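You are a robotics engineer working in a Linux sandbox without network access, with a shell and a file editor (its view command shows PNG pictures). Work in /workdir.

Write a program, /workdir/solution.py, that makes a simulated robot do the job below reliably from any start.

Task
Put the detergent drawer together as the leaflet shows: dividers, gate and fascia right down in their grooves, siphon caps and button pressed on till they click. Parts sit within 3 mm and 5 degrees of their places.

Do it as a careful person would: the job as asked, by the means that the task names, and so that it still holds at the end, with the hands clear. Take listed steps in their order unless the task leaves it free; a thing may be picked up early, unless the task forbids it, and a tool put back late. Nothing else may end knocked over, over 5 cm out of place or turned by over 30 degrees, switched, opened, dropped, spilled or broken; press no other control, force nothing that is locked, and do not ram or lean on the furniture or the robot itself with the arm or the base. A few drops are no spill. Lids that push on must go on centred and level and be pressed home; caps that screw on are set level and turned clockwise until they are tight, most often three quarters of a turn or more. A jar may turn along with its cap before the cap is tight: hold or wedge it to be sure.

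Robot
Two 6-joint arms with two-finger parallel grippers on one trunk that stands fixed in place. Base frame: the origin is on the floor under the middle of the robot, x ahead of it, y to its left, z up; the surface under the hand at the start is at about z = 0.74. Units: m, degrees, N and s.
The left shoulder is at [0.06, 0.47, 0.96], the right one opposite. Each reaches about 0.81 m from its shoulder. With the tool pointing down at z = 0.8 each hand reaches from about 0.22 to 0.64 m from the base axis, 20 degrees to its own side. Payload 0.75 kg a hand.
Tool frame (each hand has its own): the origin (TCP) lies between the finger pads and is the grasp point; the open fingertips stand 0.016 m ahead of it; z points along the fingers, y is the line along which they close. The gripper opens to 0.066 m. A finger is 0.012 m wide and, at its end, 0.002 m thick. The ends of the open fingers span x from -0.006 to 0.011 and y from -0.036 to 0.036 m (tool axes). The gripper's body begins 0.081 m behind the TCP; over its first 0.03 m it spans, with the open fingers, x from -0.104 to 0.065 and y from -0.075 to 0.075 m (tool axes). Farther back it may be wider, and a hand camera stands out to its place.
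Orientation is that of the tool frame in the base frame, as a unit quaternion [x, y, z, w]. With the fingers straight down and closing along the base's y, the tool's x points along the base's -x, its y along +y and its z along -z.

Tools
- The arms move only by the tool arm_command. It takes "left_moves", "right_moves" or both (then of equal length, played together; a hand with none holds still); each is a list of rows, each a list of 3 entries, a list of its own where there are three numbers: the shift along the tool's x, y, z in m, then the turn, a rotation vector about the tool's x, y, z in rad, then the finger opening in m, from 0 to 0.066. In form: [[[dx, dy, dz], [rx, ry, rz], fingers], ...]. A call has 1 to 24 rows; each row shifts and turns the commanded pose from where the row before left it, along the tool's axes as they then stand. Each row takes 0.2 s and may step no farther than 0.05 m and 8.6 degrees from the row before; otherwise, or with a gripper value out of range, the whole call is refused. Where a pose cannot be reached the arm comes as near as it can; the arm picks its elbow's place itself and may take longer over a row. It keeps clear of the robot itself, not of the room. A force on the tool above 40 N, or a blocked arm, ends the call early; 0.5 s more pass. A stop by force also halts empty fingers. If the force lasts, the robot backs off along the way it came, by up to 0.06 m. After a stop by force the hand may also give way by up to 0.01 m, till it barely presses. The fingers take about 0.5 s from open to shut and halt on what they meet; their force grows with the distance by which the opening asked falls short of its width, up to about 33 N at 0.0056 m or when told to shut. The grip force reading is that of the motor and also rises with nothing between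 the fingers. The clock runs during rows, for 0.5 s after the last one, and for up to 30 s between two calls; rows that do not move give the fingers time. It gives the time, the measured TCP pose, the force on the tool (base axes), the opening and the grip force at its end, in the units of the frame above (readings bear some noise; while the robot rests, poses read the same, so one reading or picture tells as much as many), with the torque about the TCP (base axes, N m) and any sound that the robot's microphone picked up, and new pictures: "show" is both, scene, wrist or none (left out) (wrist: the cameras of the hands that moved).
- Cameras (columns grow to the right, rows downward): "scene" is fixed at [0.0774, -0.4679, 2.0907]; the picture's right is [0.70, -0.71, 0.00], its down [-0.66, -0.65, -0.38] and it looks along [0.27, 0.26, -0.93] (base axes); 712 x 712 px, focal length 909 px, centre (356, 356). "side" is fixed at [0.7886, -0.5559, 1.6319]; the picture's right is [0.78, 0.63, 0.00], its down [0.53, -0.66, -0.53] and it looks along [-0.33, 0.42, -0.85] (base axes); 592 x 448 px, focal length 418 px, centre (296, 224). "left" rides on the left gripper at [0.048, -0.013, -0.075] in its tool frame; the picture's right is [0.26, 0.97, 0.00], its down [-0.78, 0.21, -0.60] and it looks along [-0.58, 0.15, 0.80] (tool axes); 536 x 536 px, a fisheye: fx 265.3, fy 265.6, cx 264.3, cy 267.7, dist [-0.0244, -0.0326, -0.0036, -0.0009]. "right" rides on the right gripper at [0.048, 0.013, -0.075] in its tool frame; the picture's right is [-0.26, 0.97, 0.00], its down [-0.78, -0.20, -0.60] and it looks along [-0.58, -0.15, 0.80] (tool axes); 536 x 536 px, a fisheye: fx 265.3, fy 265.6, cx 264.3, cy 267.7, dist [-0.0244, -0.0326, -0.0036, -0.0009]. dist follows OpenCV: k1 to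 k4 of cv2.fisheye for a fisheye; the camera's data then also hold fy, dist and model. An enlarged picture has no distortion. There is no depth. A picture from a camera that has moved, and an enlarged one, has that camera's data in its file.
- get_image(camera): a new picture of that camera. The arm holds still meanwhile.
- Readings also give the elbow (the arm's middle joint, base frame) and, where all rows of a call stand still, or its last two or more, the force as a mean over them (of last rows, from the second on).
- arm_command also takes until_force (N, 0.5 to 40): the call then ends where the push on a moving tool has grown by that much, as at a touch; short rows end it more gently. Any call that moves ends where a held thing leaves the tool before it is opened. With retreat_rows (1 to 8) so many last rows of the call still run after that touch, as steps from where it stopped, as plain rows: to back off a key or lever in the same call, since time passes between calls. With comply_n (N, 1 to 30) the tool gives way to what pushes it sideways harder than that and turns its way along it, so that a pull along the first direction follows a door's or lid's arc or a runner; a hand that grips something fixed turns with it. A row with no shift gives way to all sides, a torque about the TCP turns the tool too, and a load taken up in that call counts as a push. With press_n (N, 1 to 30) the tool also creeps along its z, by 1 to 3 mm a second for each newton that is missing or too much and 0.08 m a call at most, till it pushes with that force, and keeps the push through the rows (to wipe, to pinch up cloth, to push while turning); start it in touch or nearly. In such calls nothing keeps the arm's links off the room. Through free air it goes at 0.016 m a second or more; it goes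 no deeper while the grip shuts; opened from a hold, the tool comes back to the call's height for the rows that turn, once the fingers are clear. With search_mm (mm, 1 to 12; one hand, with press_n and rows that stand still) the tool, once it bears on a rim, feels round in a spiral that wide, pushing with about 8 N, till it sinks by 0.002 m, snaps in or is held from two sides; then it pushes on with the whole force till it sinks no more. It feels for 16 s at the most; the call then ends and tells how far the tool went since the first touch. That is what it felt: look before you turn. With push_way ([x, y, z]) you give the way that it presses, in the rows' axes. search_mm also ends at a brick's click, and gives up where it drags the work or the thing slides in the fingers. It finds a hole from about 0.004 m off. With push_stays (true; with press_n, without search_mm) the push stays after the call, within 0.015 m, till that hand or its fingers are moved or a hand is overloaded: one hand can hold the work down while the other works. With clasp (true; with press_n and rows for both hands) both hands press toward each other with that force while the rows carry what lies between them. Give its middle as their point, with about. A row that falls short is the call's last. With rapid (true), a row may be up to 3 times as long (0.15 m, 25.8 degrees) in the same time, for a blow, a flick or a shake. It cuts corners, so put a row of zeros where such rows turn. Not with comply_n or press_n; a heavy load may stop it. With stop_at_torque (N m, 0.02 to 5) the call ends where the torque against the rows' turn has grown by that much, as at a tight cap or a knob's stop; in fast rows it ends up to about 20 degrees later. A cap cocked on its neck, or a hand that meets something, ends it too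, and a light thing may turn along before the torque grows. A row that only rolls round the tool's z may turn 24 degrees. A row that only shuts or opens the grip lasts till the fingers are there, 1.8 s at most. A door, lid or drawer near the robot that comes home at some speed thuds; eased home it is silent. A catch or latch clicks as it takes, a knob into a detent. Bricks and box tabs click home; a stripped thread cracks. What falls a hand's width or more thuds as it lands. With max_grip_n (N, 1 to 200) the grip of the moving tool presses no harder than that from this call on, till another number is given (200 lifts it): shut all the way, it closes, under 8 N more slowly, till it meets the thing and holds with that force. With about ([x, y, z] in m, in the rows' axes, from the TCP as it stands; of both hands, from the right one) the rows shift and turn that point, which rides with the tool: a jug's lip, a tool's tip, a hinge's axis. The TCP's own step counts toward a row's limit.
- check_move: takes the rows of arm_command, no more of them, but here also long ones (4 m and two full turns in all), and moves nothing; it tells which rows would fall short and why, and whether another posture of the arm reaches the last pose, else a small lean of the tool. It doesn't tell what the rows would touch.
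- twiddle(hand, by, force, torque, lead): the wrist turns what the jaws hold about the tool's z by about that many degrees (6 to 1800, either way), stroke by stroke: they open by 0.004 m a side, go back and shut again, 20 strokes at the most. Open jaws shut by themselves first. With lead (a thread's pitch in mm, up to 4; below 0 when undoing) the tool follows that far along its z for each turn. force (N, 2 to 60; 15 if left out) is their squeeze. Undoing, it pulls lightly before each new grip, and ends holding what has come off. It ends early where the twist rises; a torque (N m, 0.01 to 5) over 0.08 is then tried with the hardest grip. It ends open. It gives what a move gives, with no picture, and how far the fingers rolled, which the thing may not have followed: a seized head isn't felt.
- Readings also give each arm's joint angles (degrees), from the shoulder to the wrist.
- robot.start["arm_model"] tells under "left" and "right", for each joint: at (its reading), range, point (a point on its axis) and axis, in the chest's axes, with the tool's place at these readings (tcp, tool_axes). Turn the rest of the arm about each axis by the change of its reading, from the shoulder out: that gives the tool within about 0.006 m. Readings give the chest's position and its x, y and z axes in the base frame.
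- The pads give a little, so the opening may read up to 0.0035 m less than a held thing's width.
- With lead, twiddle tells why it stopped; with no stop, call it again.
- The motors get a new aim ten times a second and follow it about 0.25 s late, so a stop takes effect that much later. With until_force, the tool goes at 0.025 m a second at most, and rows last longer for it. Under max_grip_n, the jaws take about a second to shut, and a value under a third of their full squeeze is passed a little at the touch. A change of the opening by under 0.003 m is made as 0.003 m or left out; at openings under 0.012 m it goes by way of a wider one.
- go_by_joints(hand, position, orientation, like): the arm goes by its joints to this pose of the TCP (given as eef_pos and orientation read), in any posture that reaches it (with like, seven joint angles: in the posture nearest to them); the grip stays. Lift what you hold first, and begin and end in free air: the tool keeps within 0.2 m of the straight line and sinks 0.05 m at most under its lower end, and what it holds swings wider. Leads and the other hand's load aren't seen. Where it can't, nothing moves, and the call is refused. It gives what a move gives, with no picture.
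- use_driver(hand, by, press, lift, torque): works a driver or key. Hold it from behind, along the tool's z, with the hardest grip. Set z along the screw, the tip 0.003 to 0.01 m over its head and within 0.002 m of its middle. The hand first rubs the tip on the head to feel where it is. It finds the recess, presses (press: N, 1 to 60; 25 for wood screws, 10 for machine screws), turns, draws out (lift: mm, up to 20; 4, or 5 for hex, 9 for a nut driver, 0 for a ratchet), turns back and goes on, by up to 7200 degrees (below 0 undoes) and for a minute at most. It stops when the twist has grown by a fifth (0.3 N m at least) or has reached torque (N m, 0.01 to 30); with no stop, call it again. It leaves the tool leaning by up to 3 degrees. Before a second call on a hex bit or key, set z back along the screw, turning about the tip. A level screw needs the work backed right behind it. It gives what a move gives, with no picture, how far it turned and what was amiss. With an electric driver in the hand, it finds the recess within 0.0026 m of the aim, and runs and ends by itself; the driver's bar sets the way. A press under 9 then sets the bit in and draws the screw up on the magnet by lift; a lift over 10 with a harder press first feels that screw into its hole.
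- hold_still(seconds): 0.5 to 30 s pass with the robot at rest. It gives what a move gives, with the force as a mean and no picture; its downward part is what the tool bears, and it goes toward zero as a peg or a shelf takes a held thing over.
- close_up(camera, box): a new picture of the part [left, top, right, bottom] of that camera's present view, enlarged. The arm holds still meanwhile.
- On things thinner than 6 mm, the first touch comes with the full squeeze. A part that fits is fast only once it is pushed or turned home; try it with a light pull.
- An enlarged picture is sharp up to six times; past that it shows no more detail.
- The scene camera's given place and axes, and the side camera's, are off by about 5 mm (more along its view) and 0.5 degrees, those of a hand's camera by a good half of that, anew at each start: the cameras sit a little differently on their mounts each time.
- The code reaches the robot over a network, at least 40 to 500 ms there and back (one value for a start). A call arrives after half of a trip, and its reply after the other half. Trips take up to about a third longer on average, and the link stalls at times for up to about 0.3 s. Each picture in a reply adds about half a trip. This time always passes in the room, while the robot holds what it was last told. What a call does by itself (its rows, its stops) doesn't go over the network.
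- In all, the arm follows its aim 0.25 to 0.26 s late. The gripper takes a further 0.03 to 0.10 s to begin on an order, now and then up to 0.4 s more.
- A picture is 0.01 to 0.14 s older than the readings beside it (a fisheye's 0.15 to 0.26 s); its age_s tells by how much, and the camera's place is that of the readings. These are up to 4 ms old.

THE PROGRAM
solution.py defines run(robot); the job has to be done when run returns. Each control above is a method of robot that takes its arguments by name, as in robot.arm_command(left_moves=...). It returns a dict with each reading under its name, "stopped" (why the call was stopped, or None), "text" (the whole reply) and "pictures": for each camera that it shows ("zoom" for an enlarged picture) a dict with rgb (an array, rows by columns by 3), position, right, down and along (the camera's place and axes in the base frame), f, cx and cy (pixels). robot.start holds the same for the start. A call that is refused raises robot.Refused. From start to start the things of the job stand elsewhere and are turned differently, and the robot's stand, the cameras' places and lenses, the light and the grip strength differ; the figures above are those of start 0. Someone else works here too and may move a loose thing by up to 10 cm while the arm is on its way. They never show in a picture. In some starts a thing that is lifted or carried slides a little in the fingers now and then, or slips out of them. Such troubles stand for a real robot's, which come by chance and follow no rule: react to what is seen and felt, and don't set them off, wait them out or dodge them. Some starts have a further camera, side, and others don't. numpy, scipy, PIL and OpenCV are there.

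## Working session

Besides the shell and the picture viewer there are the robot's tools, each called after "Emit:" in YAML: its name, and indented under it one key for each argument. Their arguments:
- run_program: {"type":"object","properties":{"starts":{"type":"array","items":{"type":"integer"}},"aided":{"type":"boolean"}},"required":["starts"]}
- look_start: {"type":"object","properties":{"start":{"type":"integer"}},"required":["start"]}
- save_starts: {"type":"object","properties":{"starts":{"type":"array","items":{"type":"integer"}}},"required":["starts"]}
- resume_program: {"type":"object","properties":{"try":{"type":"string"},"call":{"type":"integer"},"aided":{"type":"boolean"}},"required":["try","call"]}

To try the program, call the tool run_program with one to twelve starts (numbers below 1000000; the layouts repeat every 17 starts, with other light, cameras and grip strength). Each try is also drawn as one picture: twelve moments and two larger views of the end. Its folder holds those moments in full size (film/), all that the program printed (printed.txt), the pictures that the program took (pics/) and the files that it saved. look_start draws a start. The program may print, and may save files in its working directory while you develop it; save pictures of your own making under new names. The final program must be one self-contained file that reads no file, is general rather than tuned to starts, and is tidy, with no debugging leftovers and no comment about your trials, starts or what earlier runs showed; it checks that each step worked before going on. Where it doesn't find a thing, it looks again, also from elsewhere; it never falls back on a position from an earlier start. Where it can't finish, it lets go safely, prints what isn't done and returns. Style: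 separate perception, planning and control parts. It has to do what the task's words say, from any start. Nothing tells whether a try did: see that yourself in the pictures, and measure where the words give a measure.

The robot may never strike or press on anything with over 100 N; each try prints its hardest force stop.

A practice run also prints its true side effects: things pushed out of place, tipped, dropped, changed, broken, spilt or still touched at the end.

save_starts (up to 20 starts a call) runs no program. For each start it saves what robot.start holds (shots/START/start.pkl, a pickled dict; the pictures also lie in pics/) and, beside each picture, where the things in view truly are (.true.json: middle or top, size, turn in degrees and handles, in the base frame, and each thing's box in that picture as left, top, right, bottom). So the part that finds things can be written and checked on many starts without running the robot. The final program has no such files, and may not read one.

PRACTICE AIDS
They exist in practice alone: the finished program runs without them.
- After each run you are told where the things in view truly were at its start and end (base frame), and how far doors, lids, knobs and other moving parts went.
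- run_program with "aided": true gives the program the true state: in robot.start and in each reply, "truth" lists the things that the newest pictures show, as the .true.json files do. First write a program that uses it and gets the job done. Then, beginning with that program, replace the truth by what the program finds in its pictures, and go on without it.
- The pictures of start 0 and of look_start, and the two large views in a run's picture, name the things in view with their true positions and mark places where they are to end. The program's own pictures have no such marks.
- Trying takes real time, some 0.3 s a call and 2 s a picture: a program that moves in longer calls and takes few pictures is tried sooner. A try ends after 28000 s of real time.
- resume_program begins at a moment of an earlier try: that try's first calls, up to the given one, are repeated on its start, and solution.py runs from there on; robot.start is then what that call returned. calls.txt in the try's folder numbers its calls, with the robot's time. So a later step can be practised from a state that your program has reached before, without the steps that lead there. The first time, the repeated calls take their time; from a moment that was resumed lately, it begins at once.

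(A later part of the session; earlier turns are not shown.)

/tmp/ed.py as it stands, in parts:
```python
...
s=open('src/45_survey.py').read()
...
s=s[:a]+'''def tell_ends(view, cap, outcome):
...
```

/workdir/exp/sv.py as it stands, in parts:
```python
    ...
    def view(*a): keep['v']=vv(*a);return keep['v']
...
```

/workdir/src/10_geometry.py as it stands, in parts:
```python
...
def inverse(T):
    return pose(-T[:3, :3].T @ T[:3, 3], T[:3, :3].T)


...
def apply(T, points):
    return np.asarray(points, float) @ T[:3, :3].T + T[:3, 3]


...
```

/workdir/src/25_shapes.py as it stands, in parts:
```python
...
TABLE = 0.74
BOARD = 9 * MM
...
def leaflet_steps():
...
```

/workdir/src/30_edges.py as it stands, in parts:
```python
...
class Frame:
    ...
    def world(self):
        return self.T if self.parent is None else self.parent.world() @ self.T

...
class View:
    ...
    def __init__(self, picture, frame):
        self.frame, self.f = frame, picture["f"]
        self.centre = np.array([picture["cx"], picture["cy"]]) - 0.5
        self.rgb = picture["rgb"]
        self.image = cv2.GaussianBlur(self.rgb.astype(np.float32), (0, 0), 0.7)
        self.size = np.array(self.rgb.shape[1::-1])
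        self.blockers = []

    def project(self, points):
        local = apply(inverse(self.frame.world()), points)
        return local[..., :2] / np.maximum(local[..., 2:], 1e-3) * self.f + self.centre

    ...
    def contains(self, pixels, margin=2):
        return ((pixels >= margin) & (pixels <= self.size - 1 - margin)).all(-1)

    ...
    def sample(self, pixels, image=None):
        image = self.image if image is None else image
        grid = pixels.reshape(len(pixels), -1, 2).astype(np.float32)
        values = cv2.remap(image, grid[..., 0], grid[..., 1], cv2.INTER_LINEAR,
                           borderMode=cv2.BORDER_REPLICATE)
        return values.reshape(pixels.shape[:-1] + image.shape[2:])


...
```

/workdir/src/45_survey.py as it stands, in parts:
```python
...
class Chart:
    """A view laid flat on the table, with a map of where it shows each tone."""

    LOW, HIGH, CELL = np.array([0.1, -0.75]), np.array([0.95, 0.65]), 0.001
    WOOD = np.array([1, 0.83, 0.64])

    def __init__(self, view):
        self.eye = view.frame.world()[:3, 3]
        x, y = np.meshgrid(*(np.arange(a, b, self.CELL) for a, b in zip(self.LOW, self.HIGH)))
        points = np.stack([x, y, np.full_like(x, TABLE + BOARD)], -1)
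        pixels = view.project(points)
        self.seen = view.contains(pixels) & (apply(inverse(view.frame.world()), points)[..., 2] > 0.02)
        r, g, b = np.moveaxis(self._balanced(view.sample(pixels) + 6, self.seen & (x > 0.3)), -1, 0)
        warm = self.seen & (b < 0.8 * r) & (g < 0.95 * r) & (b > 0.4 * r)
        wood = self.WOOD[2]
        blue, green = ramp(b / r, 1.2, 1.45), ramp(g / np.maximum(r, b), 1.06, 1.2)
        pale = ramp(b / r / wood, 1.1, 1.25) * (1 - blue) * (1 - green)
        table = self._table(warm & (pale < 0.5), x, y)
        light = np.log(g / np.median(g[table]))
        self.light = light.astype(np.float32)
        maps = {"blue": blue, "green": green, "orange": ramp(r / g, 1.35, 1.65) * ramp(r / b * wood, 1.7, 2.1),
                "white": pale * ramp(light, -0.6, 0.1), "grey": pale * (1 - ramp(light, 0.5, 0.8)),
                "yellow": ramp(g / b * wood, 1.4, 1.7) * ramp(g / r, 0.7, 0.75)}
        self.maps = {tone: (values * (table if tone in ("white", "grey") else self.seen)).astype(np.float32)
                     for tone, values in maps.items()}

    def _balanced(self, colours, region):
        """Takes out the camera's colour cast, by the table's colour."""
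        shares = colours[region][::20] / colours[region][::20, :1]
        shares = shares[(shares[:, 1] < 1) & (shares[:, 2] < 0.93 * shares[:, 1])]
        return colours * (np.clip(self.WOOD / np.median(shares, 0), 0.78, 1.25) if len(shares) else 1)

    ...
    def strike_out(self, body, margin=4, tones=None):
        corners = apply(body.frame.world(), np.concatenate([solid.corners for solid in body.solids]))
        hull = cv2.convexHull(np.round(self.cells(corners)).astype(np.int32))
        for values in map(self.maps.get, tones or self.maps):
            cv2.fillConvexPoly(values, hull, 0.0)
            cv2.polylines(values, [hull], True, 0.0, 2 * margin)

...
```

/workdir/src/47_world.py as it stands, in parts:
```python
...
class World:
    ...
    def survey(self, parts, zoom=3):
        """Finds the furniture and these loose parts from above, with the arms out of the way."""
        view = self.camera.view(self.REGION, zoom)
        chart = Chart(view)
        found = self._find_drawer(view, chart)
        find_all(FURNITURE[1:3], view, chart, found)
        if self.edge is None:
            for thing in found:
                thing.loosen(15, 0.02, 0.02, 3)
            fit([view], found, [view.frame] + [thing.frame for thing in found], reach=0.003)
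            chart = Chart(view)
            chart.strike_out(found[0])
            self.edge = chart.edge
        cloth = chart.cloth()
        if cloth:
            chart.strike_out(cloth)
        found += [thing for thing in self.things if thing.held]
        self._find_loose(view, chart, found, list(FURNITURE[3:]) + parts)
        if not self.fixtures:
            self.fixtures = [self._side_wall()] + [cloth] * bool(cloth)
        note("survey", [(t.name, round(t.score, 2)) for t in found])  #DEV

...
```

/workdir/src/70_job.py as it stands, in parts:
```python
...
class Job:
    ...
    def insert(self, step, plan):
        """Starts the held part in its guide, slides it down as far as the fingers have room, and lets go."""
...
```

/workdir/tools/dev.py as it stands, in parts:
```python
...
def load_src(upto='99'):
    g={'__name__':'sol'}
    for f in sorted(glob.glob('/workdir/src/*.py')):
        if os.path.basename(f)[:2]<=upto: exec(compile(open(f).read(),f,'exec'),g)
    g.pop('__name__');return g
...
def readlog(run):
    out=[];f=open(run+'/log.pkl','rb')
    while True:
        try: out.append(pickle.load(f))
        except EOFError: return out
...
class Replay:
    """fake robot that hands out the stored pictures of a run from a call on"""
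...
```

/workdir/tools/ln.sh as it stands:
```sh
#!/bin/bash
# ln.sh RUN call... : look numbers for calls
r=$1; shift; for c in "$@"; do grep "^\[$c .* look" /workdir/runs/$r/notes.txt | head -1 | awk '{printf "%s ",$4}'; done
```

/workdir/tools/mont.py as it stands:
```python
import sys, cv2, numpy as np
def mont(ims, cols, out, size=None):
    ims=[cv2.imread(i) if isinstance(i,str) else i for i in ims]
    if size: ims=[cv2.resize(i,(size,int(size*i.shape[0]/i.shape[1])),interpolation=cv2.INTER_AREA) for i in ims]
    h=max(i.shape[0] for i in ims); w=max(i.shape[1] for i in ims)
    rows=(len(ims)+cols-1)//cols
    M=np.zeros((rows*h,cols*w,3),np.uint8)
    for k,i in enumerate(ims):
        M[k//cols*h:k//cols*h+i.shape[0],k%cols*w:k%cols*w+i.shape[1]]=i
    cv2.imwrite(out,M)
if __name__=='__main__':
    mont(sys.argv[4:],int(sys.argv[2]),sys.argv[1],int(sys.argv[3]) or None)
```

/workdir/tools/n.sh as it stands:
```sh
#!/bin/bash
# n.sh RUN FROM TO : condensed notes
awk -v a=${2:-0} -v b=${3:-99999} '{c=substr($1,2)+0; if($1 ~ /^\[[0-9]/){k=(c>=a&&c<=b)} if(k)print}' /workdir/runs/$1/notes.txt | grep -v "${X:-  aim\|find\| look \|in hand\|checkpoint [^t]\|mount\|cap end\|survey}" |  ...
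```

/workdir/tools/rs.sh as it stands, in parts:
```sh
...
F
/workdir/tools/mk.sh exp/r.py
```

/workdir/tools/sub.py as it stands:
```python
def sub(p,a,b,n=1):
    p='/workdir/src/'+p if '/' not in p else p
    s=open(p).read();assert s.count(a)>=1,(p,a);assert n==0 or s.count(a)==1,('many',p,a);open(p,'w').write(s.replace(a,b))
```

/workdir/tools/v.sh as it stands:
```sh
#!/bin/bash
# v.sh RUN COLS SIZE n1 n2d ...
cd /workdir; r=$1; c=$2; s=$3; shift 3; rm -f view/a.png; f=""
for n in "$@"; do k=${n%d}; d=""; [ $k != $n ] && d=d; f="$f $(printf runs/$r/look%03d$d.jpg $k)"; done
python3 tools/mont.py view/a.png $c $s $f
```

Emit:
run_program:
  starts: [1,4,6,14,10,11,12,13,15,16]

```text
start 1: the program ran to its end; ended at 909 s after 488 calls; force stops 0; side effects: none; picture: runs/035_start1/film.png
truly, at the start (base frame, m): detergent drawer middle [0.469, -0.045, 0.764], turned 58.0 degrees; long divider middle [0.574, -0.352, 0.771], turned -99.0 degrees; short divider middle [0.55, 0.217, 0.771], turned -88.0 degrees; short divider middle [0.553, 0.152, 0.771], turned -88.0 degrees; liquid gate middle [0.442, 0.18, 0.776], turned -88.0 degrees; softener cover middle [0.495, -0.339, 0.759], turned -99.0 degrees; drawer fascia middle [0.498, 0.283, 0.784], turned -88.0 degrees; siphon cap middle [0.372, -0.262, 0.754], turned 176.0 degrees; siphon cap middle [0.386, -0.297, 0.757], turned 26.0 degrees; release button middle [0.355, -0.371, 0.754], turned -66.0 degrees; divider board middle [0.5, 0.22, 0.75], turned -88.0 degrees; siphon board middle [0.49, -0.338, 0.751], turned -99.0 degrees
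truly, at the end (base frame, m): detergent drawer middle [0.378, -0.049, 0.764], turned -93.0 degrees; long divider middle [0.378, -0.049, 0.766], turned -93.0 degrees; short divider middle [0.404, -0.088, 0.766], turned 87.0 degrees; short divider middle [0.408, -0.014, 0.766], turned 87.0 degrees; liquid gate middle [0.35, -0.037, 0.771], turned 87.0 degrees; softener cover middle [0.404, -0.088, 0.792], turned -93.0 degrees; drawer fascia middle [0.384, 0.069, 0.775], turned -93.0 degrees; siphon cap middle [0.402, -0.125, 0.766], turned 175.0 degrees; siphon cap middle [0.406, -0.051, 0.766], turned 173.0 degrees; release button middle [0.345, -0.146, 0.785], turned -93.0 degrees
the right arm cannot go that way
the right arm cannot go that way
the button is not where it was
the button is not where it was
The drawer is put together.

start 4: the program ran to its end; ended at 958 s after 509 calls; force stops 0; side effects: none; picture: runs/035_start4/film.png
truly, at the start (base frame, m): detergent drawer middle [0.476, -0.039, 0.764], turned -138.0 degrees; long divider middle [0.491, -0.379, 0.771], turned -85.0 degrees; short divider middle [0.48, 0.217, 0.771], turned -92.0 degrees; short divider middle [0.478, 0.152, 0.771], turned -92.0 degrees; liquid gate middle [0.369, 0.187, 0.776], turned -92.0 degrees; softener cover middle [0.415, -0.381, 0.759], turned -102.0 degrees; drawer fascia middle [0.454, 0.334, 0.784], turned 98.0 degrees; siphon cap middle [0.357, -0.227, 0.757], turned -162.0 degrees; siphon cap middle [0.313, -0.299, 0.757], turned -99.0 degrees; release button middle [0.329, -0.45, 0.757], turned 147.0 degrees; divider board middle [0.43, 0.224, 0.75], turned -92.0 degrees; siphon board middle [0.418, -0.33, 0.751], turned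 -86.0 degrees
truly, at the end (base frame, m): detergent drawer middle [0.399, -0.04, 0.764], turned -97.0 degrees; long divider middle [0.399, -0.04, 0.766], turned -97.0 degrees; short divider middle [0.423, -0.081, 0.766], turned -96.0 degrees; short divider middle [0.432, -0.007, 0.766], turned -96.0 degrees; liquid gate middle [0.373, -0.027, 0.771], turned -97.0 degrees; softener cover middle [0.423, -0.081, 0.792], turned -97.0 degrees; drawer fascia middle [0.413, 0.077, 0.775], turned -97.0 degrees; siphon cap middle [0.419, -0.118, 0.766], turned -31.0 degrees; siphon cap middle [0.427, -0.044, 0.766], turned 18.0 degrees; release button middle [0.36, -0.135, 0.785], turned -97.0 degrees
The drawer is put together.

start 6: the program did not end by itself; ended at 24 s after 22 calls; force stops 0; side effects: none; picture: runs/035_start6/film.png
truly, at the start (base frame, m): detergent drawer middle [0.455, -0.014, 0.764], turned -157.0 degrees; long divider middle [0.521, -0.377, 0.771], turned 84.0 degrees; short divider middle [0.533, 0.214, 0.771], turned -90.0 degrees; short divider middle [0.533, 0.149, 0.771], turned -90.0 degrees; liquid gate middle [0.423, 0.181, 0.776], turned -90.0 degrees; softener cover middle [0.472, -0.316, 0.759], turned -100.0 degrees; drawer fascia middle [0.508, 0.247, 0.784], turned 95.0 degrees; siphon cap middle [0.376, -0.264, 0.757], turned -16.0 degrees; siphon cap middle [0.4, -0.333, 0.757], turned -97.0 degrees; release button middle [0.382, -0.404, 0.757], turned -134.0 degrees; divider board middle [0.483, 0.219, 0.75], turned -90.0 degrees; siphon board middle [0.467, -0.315, 0.751], turned -100.0 degrees
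truly, at the end (base frame, m): detergent drawer middle [0.455, -0.014, 0.764], turned -157.0 degrees; long divider middle [0.521, -0.377, 0.771], turned 84.0 degrees; short divider middle [0.533, 0.214, 0.771], turned -90.0 degrees; short divider middle [0.533, 0.149, 0.771], turned -90.0 degrees; liquid gate middle [0.423, 0.181, 0.776], turned -90.0 degrees; softener cover middle [0.472, -0.316, 0.759], turned -100.0 degrees; drawer fascia middle [0.508, 0.247, 0.784], turned 95.0 degrees; siphon cap middle [0.376, -0.264, 0.757], turned -16.0 degrees; siphon cap middle [0.4, -0.333, 0.757], turned -97.0 degrees; release button middle [0.382, -0.404, 0.757], turned -134.0 degrees

start 14: the program ran to its end; ended at 1442 s after 598 calls; force stops 0; side effects: none; picture: runs/035_start14/film.png
truly, at the start (base frame, m): detergent drawer middle [0.561, -0.127, 0.764], turned -165.0 degrees; long divider middle [0.629, -0.443, 0.771], turned -94.0 degrees; short divider middle [0.591, 0.116, 0.771], turned -92.0 degrees; short divider middle [0.589, 0.051, 0.771], turned -92.0 degrees; liquid gate middle [0.48, 0.086, 0.776], turned -92.0 degrees; softener cover middle [0.549, -0.437, 0.759], turned -94.0 degrees; drawer fascia middle [0.566, 0.29, 0.754], turned 67.0 degrees; siphon cap middle [0.41, -0.364, 0.748], turned 176.0 degrees; siphon cap middle [0.473, -0.431, 0.769], turned -94.0 degrees; release button middle [0.518, -0.584, 0.748], turned -16.0 degrees; siphon board middle [0.544, -0.437, 0.751], turned -94.0 degrees; divider board middle [0.541, 0.122, 0.75], turned -92.0 degrees
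truly, at the end (base frame, m): detergent drawer middle [0.428, -0.133, 0.764], turned -95.0 degrees; long divider middle [0.428, -0.133, 0.766], turned -95.0 degrees; short divider middle [0.459, -0.099, 0.766], turned 85.0 degrees; short divider middle [0.453, -0.173, 0.766], turned 85.0 degrees; liquid gate middle [0.401, -0.12, 0.771], turned 86.0 degrees; softener cover middle [0.453, -0.172, 0.792], turned 86.0 degrees; drawer fascia middle [0.437, -0.016, 0.775], turned -95.0 degrees; siphon cap middle [0.45, -0.21, 0.766], turned -117.0 degrees; siphon cap middle [0.456, -0.136, 0.766], turned 180.0 degrees; release button middle [0.392, -0.229, 0.785], turned -95.0 degrees
The drawer is put together.

start 10: the program ran to its end; ended at 792 s after 447 calls; force stops 0; side effects: none; picture: runs/035_start10/film.png
truly, at the start (base frame, m): detergent drawer middle [0.51, 0.023, 0.764], turned -89.0 degrees; long divider middle [0.557, -0.276, 0.771], turned -102.0 degrees; short divider middle [0.539, 0.27, 0.771], turned -90.0 degrees; short divider middle [0.539, 0.205, 0.771], turned -90.0 degrees; liquid gate middle [0.429, 0.238, 0.776], turned -90.0 degrees; softener cover middle [0.478, -0.259, 0.759], turned -102.0 degrees; drawer fascia middle [0.49, 0.338, 0.784], turned -90.0 degrees; siphon cap middle [0.399, -0.202, 0.757], turned 140.0 degrees; siphon cap middle [0.404, -0.243, 0.769], turned -102.0 degrees; release button middle [0.357, -0.31, 0.757], turned -87.0 degrees; divider board middle [0.489, 0.275, 0.75], turned -90.0 degrees; siphon board middle [0.473, -0.258, 0.751], turned -102.0 degrees; drawer leaflet middle [0.744, 0.02, 0.873], turned -94.0 degrees
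truly, at the end (base frame, m): detergent drawer middle [0.375, 0.007, 0.764], turned -92.0 degrees; long divider middle [0.375, 0.007, 0.766], turned -92.0 degrees; short divider middle [0.401, -0.032, 0.766], turned -93.0 degrees; short divider middle [0.404, 0.042, 0.766], turned -93.0 degrees; liquid gate middle [0.347, 0.019, 0.771], turned -92.0 degrees; softener cover middle [0.401, -0.032, 0.792], turned -92.0 degrees; drawer fascia middle [0.379, 0.125, 0.775], turned -92.0 degrees; siphon cap middle [0.399, -0.069, 0.766], turned -100.0 degrees; siphon cap middle [0.403, 0.005, 0.766], turned -180.0 degrees; release button middle [0.342, -0.091, 0.785], turned -93.0 degrees
The drawer is put together.

start 11: the program ran to its end; ended at 1058 s after 440 calls; force stops 0; side effects: none; picture: runs/035_start11/film.png
truly, at the start (base frame, m): detergent drawer middle [0.471, -0.011, 0.764], turned 180.0 degrees; long divider middle [0.592, -0.314, 0.771], turned -90.0 degrees; short divider middle [0.519, 0.194, 0.771], turned -99.0 degrees; short divider middle [0.509, 0.129, 0.771], turned -99.0 degrees; liquid gate middle [0.405, 0.179, 0.776], turned -99.0 degrees; softener cover middle [0.523, -0.445, 0.759], turned 89.0 degrees; drawer fascia middle [0.481, 0.268, 0.784], turned -99.0 degrees; siphon cap middle [0.423, -0.225, 0.757], turned -19.0 degrees; siphon cap middle [0.368, -0.289, 0.757], turned -37.0 degrees; release button middle [0.37, -0.415, 0.757], turned -147.0 degrees; divider board middle [0.471, 0.207, 0.75], turned -99.0 degrees; siphon board middle [0.485, -0.338, 0.751], turned -90.0 degrees
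truly, at the end (base frame, m): detergent drawer middle [0.416, -0.054, 0.764], turned -94.0 degrees; long divider middle [0.417, -0.054, 0.766], turned -94.0 degrees; short divider middle [0.442, -0.094, 0.766], turned -94.0 degrees; short divider middle [0.447, -0.02, 0.766], turned -93.0 degrees; liquid gate middle [0.389, -0.042, 0.771], turned 86.0 degrees; softener cover middle [0.442, -0.094, 0.792], turned 86.0 degrees; drawer fascia middle [0.424, 0.063, 0.775], turned -94.0 degrees; siphon cap middle [0.44, -0.131, 0.766], turned 17.0 degrees; siphon cap middle [0.444, -0.057, 0.766], turned 6.0 degrees; release button middle [0.382, -0.151, 0.785], turned -94.0 degrees
The drawer is put together.

start 12: the program ran to its end; ended at 886 s after 498 calls; force stops 0; side effects: none; picture: runs/035_start12/film.png
truly, at the start (base frame, m): detergent drawer middle [0.432, -0.045, 0.764], turned -161.0 degrees; long divider middle [0.51, -0.375, 0.771], turned -97.0 degrees; short divider middle [0.455, 0.22, 0.771], turned -96.0 degrees; short divider middle [0.448, 0.155, 0.771], turned -96.0 degrees; liquid gate middle [0.342, 0.199, 0.776], turned -96.0 degrees; softener cover middle [0.431, -0.366, 0.759], turned -97.0 degrees; drawer fascia middle [0.412, 0.292, 0.784], turned -96.0 degrees; siphon cap middle [0.393, -0.26, 0.757], turned -11.0 degrees; siphon cap middle [0.311, -0.288, 0.756], turned 157.0 degrees; release button middle [0.346, -0.476, 0.757], turned -44.0 degrees; divider board middle [0.406, 0.23, 0.75], turned -96.0 degrees; siphon board middle [0.426, -0.365, 0.751], turned -97.0 degrees; yellow t-shirt middle [0.675, 0.464, 0.775], its own corners (two of the hem, then the upper outer ends) [[0.68,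 0.544, 0.742], [0.698, 0.468, 0.741], [0.577, 0.447, 0.741], [0.748, 0.524, 0.743]], the middle of its top edge [0.622, 0.372, 0.742], 17% lying open
truly, at the end (base frame, m): detergent drawer middle [0.425, -0.052, 0.764], turned -70.0 degrees; long divider middle [0.425, -0.052, 0.766], turned -70.0 degrees; short divider middle [0.464, -0.079, 0.766], turned 110.0 degrees; short divider middle [0.439, -0.009, 0.766], turned -70.0 degrees; liquid gate middle [0.395, -0.052, 0.771], turned 110.0 degrees; softener cover middle [0.464, -0.078, 0.792], turned 110.0 degrees; drawer fascia middle [0.385, 0.059, 0.775], turned -70.0 degrees; siphon cap middle [0.452, -0.044, 0.766], turned 17.0 degrees; siphon cap middle [0.477, -0.113, 0.766], turned 45.0 degrees; release button middle [0.432, -0.155, 0.785], turned -70.0 degrees
The drawer is put together.

start 13: the program ran to its end; ended at 1257 s after 611 calls; force stops 0; side effects: none; picture: runs/035_start13/film.png
truly, at the start (base frame, m): detergent drawer middle [0.432, -0.08, 0.764], turned 166.0 degrees; long divider middle [0.524, -0.315, 0.771], turned -91.0 degrees; short divider middle [0.444, 0.247, 0.771], turned -93.0 degrees; short divider middle [0.44, 0.182, 0.771], turned -93.0 degrees; liquid gate middle [0.332, 0.22, 0.776], turned -93.0 degrees; softener cover middle [0.444, -0.314, 0.759], turned -91.0 degrees; drawer fascia middle [0.398, 0.317, 0.784], turned -93.0 degrees; siphon cap middle [0.31, -0.241, 0.754], turned -161.0 degrees; siphon cap middle [0.37, -0.288, 0.757], turned -69.0 degrees; release button middle [0.367, -0.459, 0.748], turned 130.0 degrees; divider board middle [0.394, 0.255, 0.75], turned -93.0 degrees; siphon board middle [0.439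, -0.313, 0.751], turned -91.0 degrees; drawer leaflet middle [0.732, 0.031, 0.873], turned -80.0 degrees
truly, at the end (base frame, m): detergent drawer middle [0.377, -0.014, 0.764], turned -106.0 degrees; long divider middle [0.377, -0.014, 0.766], turned -106.0 degrees; short divider middle [0.414, 0.013, 0.766], turned -106.0 degrees; short divider middle [0.393, -0.058, 0.766], turned 74.0 degrees; liquid gate middle [0.353, 0.004, 0.771], turned -106.0 degrees; softener cover middle [0.394, -0.058, 0.792], turned 74.0 degrees; drawer fascia middle [0.41, 0.099, 0.775], turned -106.0 degrees; siphon cap middle [0.383, -0.094, 0.766], turned -80.0 degrees; siphon cap middle [0.403, -0.023, 0.766], turned 173.0 degrees; release button middle [0.322, -0.101, 0.785], turned -106.0 degrees
the cap has moved
The drawer is put together.

start 15: the program ran to its end; ended at 981 s after 652 calls; force stops 0; side effects: dd front is still touched; picture: runs/035_start15/film.png
truly, at the start (base frame, m): detergent drawer middle [0.479, -0.132, 0.764], turned 39.0 degrees; long divider middle [0.552, -0.422, 0.771], turned -91.0 degrees; short divider middle [0.53, 0.155, 0.771], turned -93.0 degrees; short divider middle [0.527, 0.09, 0.771], turned -93.0 degrees; liquid gate middle [0.419, 0.127, 0.776], turned -93.0 degrees; softener cover middle [0.476, -0.445, 0.759], turned 91.0 degrees; drawer fascia middle [0.466, 0.273, 0.784], turned 68.0 degrees; siphon cap middle [0.36, -0.309, 0.757], turned 107.0 degrees; siphon cap middle [0.357, -0.404, 0.757], turned 38.0 degrees; release button middle [0.354, -0.494, 0.757], turned 47.0 degrees; siphon board middle [0.45, -0.401, 0.751], turned -87.0 degrees; divider board middle [0.481, 0.162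, 0.75], turned -93.0 degrees; drawer leaflet middle [0.767, -0.156, 0.873], turned -83.0 degrees
truly, at the end (base frame, m): detergent drawer middle [0.487, -0.101, 0.764], turned -87.0 degrees; long divider middle [0.487, -0.101, 0.766], turned -87.0 degrees; short divider middle [0.513, -0.064, 0.766], turned 92.0 degrees; short divider middle [0.516, -0.138, 0.766], turned 92.0 degrees; liquid gate middle [0.458, -0.092, 0.771], turned 93.0 degrees; softener cover middle [0.516, -0.138, 0.792], turned -87.0 degrees; drawer fascia middle [0.05, 0.208, 1.049], turned -2.0 degrees; siphon cap middle [0.518, -0.175, 0.766], turned -65.0 degrees; siphon cap middle [0.515, -0.101, 0.766], turned -178.0 degrees; release button middle [0.463, -0.201, 0.785], turned -87.0 degrees
the drawer is not where it was
there is no way to get the fascia to its place
there is no way to get the fascia to its place
there is no way to get the fascia to its place
there is no way to get the fascia to its place
there is no room to lay down the fascia
there is no room to lay down the fascia
there is no room to lay down the fascia
Not done: fascia

start 16: the program ran to its end; ended at 1197 s after 640 calls; force stops 0; side effects: none; picture: runs/035_start16/film.png
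truly, at the start (base frame, m): detergent drawer middle [0.448, -0.152, 0.764], turned 139.0 degrees; long divider middle [0.52, -0.438, 0.771], turned -90.0 degrees; short divider middle [0.504, 0.108, 0.771], turned -94.0 degrees; short divider middle [0.499, 0.044, 0.771], turned -94.0 degrees; liquid gate middle [0.392, 0.084, 0.776], turned -94.0 degrees; softener cover middle [0.44, -0.438, 0.759], turned -90.0 degrees; drawer fascia middle [0.457, 0.213, 0.784], turned 96.0 degrees; siphon cap middle [0.303, -0.318, 0.748], turned -167.0 degrees; siphon cap middle [0.335, -0.431, 0.757], turned 164.0 degrees; release button middle [0.339, -0.551, 0.757], turned 83.0 degrees; divider board middle [0.455, 0.117, 0.75], turned -94.0 degrees; siphon board middle [0.435, -0.438, 0.751], turned -90.0 degrees; drawer leaflet middle [0.716, -0.246, 0.873], turned -84.0 degrees
truly, at the end (base frame, m): detergent drawer middle [0.502, -0.024, 0.764], turned 13.0 degrees; long divider middle [0.503, -0.024, 0.766], turned 13.0 degrees; short divider middle [0.461, -0.004, 0.766], turned -167.0 degrees; short divider middle [0.533, 0.012, 0.766], turned -167.0 degrees; liquid gate middle [0.499, -0.053, 0.771], turned -168.0 degrees; softener cover middle [0.534, 0.012, 0.792], turned -167.0 degrees; drawer fascia middle [0.45, 0.249, 0.784], turned 111.0 degrees; siphon cap middle [0.497, 0.004, 0.766], turned -90.0 degrees; siphon cap middle [0.569, 0.02, 0.766], turned -85.0 degrees; release button middle [0.583, -0.027, 0.752], turned -167.0 degrees
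the right arm cannot go that way
the button is not right down
the button is not right down
the button is not right down
the button is not right down
Not done: button, fascia
```

```bash
cd /workdir; tail -5 runs/035_start6/notes.txt | cut -c1-200; cat runs/035_start6/printed.txt | tail; ls runs/035_start6; tools/n.sh 035_start15 400 | grep -A30 "next fascia" | head -40; echo; tools/n.sh 035_start16 380 | grep -A45 "next button" | head -60
```

```text
[11 14s] mount right 0.96 [ 0.18  0.43  3.   -0.13 -0.14  0.09]
[22 19s] find drawer 0.55
[22 19s] find siphon board 0.47
[22 19s] find divider board 0.46
[22 19s] find leaflet 0.71
calls.txt
film
film.png
log.pkl
notes.txt
pics
printed.txt
solution.py
[430 762s] next fascia -4.4 -4.4 best -3.4
[434 774s] take fascia left -4.7 lean 26.0 [-6. -6.03 69.24] 0.012 0.013
[441 784s] gripped [-0.01 -0.37 -1.13] 0.011
[448 798s] rel [-7.4 3.16 26.01 -6.09 3.63 36.73] 17.4
[451 802s] rel [-5.73 5.58 6.19 -4.28 5.92 15.29] 1.5
[456 809s] rel [-3.26 4.34 3.46 -2.82 4.63 11.97] 0.8
[459 812s] rel [-0.67 1.86 -8.85 -0.81 2.19 0.18] 8.6
[462 815s] rel [ -0.77 1.69 -10.76 -0.85 2.16 0.09] 8.8
[465 816s] rel [ -0.85 1.34 -12.97 -0.87 2. -0.09] 10.9
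[468 818s] rel [ -0.9 -0.37 -18.4 -0.6 0.73 -1.76] 16.4
[468 818s] down 0.000
[471 822s] rel [ -1.97 -2.44 -30.87 -3.11 2.61 4.45] 31.0
[475 828s] rel [-1.86 6.81 22.94 -1.73 7.4 35.12] 24.5
[478 832s] rel [-5.28 5.16 7.57 -3.66 5.51 16.88] 2.4
[482 837s] rel [-3.47 3.32 3.36 -2.02 3.64 12.15] 0.9
[485 840s] rel [-1.33 0.25 -7.84 -1.17 0.66 2.39] 7.1
[488 843s] rel [-1.19 0.48 -9.19 -0.94 0.94 1.56] 7.8
[491 844s] rel [ -1.24 0.33 -11.82 -0.85 1.04 1.54] 10.5
[494 846s] rel [ -1.59 1.45 -15.2 -0.8 2.41 0.29] 14.6
[498 851s] rel [-4.17 5.25 25.22 -3.67 5.95 38.48] 24.0
[501 855s] rel [-6.49 4.37 6.11 -4.68 4.76 15.94] 5.3
[508 866s] rel [-2.15 2.56 2.81 -0.79 2.92 12.24] 1.2
[511 869s] rel [-1.74 1.91 -5.19 -1.48 2.19 3.14] 9.3
[514 871s] rel [-1.49 2.04 -6.91 -1.24 2.41 2.77] 9.1
[517 873s] rel [ -1.19 0.8 -10.67 -0.98 1.55 3.02] 11.5
[520 875s] rel [ -1.2 -0.4 -15.51 -0.78 0.99 3.16] 16.4
[524 879s] rel [-3.08 5.83 25.73 -2.31 6.27 36.26] 22.2
[527 883s] rel [-6.42 7.17 7.44 -4.73 7.49 16.27] 1.9
[530 886s] rel [-5.55 4.33 3. -3.62 4.7 12.39] 2.0
[536 895s] rel [-4.68 5.25 3.94 -3.19 5.59 13.07] 1.8
[539 897s] rel [-4.26 3.7 2.05 -3.04 4.02 11.03] 0.8
--
[565 917s] next fascia None -inf best -inf
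[565 917s] TROUBLE there is no way to get the fascia to its place
[565 917s] checkpoint trouble
[579 917s] next fascia None -inf best -inf
[579 917s] TROUBLE there is no way to get the fascia to its place
[579 917s] checkpoint trouble
[593 917s] next fascia None -inf best -inf
[593 917s] TROUBLE there is no way to get the fascia to its place
```

```bash
cd /workdir && tools/n.sh 035_start15 539 566; tools/n.sh 035_start16 0 | grep -n "next\|TROU" | tail -22;  cat runs/035_start6/calls.txt | tail -2; python3 - <<'E'
import sys,signal,traceback,time
sys.path.insert(0,'tools')
from dev import *
G=load_src('70');globals().update(G)
r=Replay('/workdir/runs/035_start6',11)
w=G['World'](r)
def h(*a): traceback.print_stack(limit=6);sys.exit()
signal.signal(signal.SIGALRM,h);signal.alarm(100);t=time.time()
w.survey([s.name for s in leaflet_steps()]);print(time.time()-t,[(t.name,round(t.score,2)) for t in w.things])
import resource;print(resource.getrusage(0).ru_maxrss/1e3)
E
```

```text
[539 897s] rel [-4.26 3.7 2.05 -3.04 4.02 11.03] 0.8
[542 900s] rel [-0.42 3.21 -6.27 -0.14 3.53 2.68] 4.1
[545 903s] rel [-0.59 3.07 -7.42 -0.4 3.48 2.71] 4.7
[548 904s] rel [-0.66 2.79 -9.45 -0.46 3.4 2.93] 5.7
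[551 906s] rel [ -1.08 1.94 -14.57 -0.64 3.16 2.98] 10.7
[555 910s] TROUBLE the drawer is not where it was
[555 910s] checkpoint trouble
[565 917s] next fascia None -inf best -inf
[565 917s] TROUBLE there is no way to get the fascia to its place
[565 917s] checkpoint trouble
1:[19 17s] next long divider -1.0 -1.0 best -1.0
11:[50 96s] next short divider -6.9 -6.9 best -1.4
16:[68 135s] next short divider -1.5 -1.5 best -1.4
26:[100 202s] next short divider -4.1 -4.0 best -2.5
36:[131 265s] next gate -3.6 -3.6 best -1.9
46:[162 333s] next cap -4.9 -4.7 best -3.8
60:[216 422s] next cap None -inf best -inf
64:[247 485s] next cap -4.8 -5.7 best -3.7
79:[297 563s] next cover -1.9 -1.9 best -1.9
89:[329 626s] next button -1.2 -1.8 best -1.2
92:[346 661s] TROUBLE the right arm cannot go that way
94:[357 678s] next button -2.1 -2.8 best -0.6
119:[417 784s] TROUBLE the button is not right down
144:[485 912s] TROUBLE the button is not right down
169:[554 1042s] TROUBLE the button is not right down
194:[623 1173s] TROUBLE the button is not right down
21 23.6 s close_up
22 24.0 s close_up
11.549020051956177 [('drawer', np.float64(0.55)), ('siphon board', np.float64(0.47)), ('divider board', np.float64(0.46)), ('leaflet', np.float64(0.71)), ('cover', np.float64(0.67)), ('gate', np.float64(0.49)), ('cap', np.float64(0.72)), ('cap', np.float64(0.6)), ('button', np.float64(0.51)), ('long divider', np.float64(0.63)), ('fascia', np.float64(0.51)), ('short divider', np.float64(0.47)), ('short divider', np.float64(0.4))]
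506.724
```

```bash
cd /workdir && dmesg 2>/dev/null | tail -8 | cut -c1-220; free -m; ls -la --time-style=full-iso runs/035_start*/notes.txt runs/035_start*/solution.py | awk '{print $7,$9}' | cut -c1-8,19-; python3 - <<'E'
import sys;sys.path.insert(0,'tools')
from dev import *
import time
for r in sorted(glob.glob('runs/035_*')):
    L=readlog(r);print(r,time.strftime('%H:%M:%S',time.gmtime(L[0][3])),time.strftime('%H:%M:%S',time.gmtime(L[-1][3])))
E
```

```text
               total        used        free      shared  buff/cache   available
Mem:            3984         376        2987          13         860        3608
Swap:              0           0           0
04:08:34 runs/035_start1/notes.txt
03:54:49 runs/035_start1/solution.py
04:07:03 runs/035_start10/notes.txt
03:54:49 runs/035_start10/solution.py
04:09:26 runs/035_start11/notes.txt
03:54:23 runs/035_start11/solution.py
04:08:09 runs/035_start12/notes.txt
03:54:36 runs/035_start12/solution.py
04:12:40 runs/035_start13/notes.txt
03:54:24 runs/035_start13/solution.py
04:12:52 runs/035_start14/notes.txt
03:54:24 runs/035_start14/solution.py
04:11:09 runs/035_start15/notes.txt
03:54:38 runs/035_start15/solution.py
04:11:05 runs/035_start16/notes.txt
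03:54:23 runs/035_start16/solution.py
04:08:30 runs/035_start4/notes.txt
03:54:37 runs/035_start4/solution.py
03:55:08 runs/035_start6/notes.txt
03:54:37 runs/035_start6/solution.py
runs/035_start1 03:54:52 04:08:30
runs/035_start10 03:54:52 04:06:55
runs/035_start11 03:54:25 04:09:14
runs/035_start12 03:54:38 04:08:01
runs/035_start13 03:54:25 04:12:34
runs/035_start14 03:54:25 04:12:46
runs/035_start15 03:54:40 04:11:04
runs/035_start16 03:54:24 04:10:57
runs/035_start4 03:54:40 04:08:25
runs/035_start6 03:54:38 03:54:53
```

```bash
cd /workdir && cat > /tmp/p4.py <<'E'
import sys;sys.path.insert(0,'/workdir/tools')
from sub import sub
sub('30_edges.py','''        self.image = cv2.GaussianBlur(self.rgb.astype(np.float32), (0, 0), 0.7)
''','''        self.image = np.asarray(self.rgb, np.float32)
        cv2.GaussianBlur(self.image, (0, 0), 0.7, dst=self.image)
''')
sub('45_survey.py','''        x, y = np.meshgrid(*(np.arange(a, b, self.CELL) for a, b in zip(self.LOW, self.HIGH)))
        points = np.stack([x, y, np.full_like(x, TABLE + BOARD)], -1)
        pixels = view.project(points)
        self.seen = view.contains(pixels) & (apply(inverse(view.frame.world()), points)[..., 2] > 0.02)
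        r, g, b = np.moveaxis(self._balanced(view.sample(pixels) + 6, self.seen & (x > 0.3)), -1, 0)
''','''        x, y = np.meshgrid(*(np.arange(a, b, self.CELL) for a, b in zip(self.LOW, self.HIGH)), copy=False)
        pixels, self.seen = np.empty(x.shape + (2,), np.float32), np.empty(x.shape, bool)
        for row in range(len(x)):
            points = np.c_[x[row], y[row], np.full_like(x[row], TABLE + BOARD)]
            pixels[row] = view.project(points)
            self.seen[row] = view.contains(pixels[row]) & (apply(inverse(view.frame.world()), points)[:, 2] > 0.02)
        r, g, b = np.moveaxis(self._balanced(view.sample(pixels) + 6, self.seen & (x > 0.3)), -1, 0)
''')
sub('45_survey.py','WOOD = np.array([1, 0.83, 0.64])','WOOD = np.float32([1, 0.83, 0.64])')
sub('45_survey.py','''        self.light = light.astype(np.float32)
''','''        self.light = light
''')
sub('45_survey.py','''        self.maps = {tone: (values * (table if tone in ("white", "grey") else self.seen)).astype(np.float32)
                     for tone, values in maps.items()}
''','''        for tone, values in maps.items():
            values *= table if tone in ("white", "grey") else self.seen
        self.maps = maps
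''')
sub('47_world.py','''            chart = Chart(view)
            chart.strike_out(found[0])''','''            del chart
            chart = Chart(view)
            chart.strike_out(found[0])''')
E
python3 /tmp/p4.py; python3 exp/mem.py | head -5; tools/v.sh 035_start15 3 620 $(for n in $(tools/ln.sh 035_start15 456 459 485 511 542); do echo ${n}d; done) $(tools/ln.sh 035_start15 459)
```

```text
base 120
  view before 0 peak +82 after +54  0.5s
  __init__ before 54 peak +79 after +34  0.4s
  __init__ before 54 peak +79 after +34  0.4s
rss 212 max 266
```

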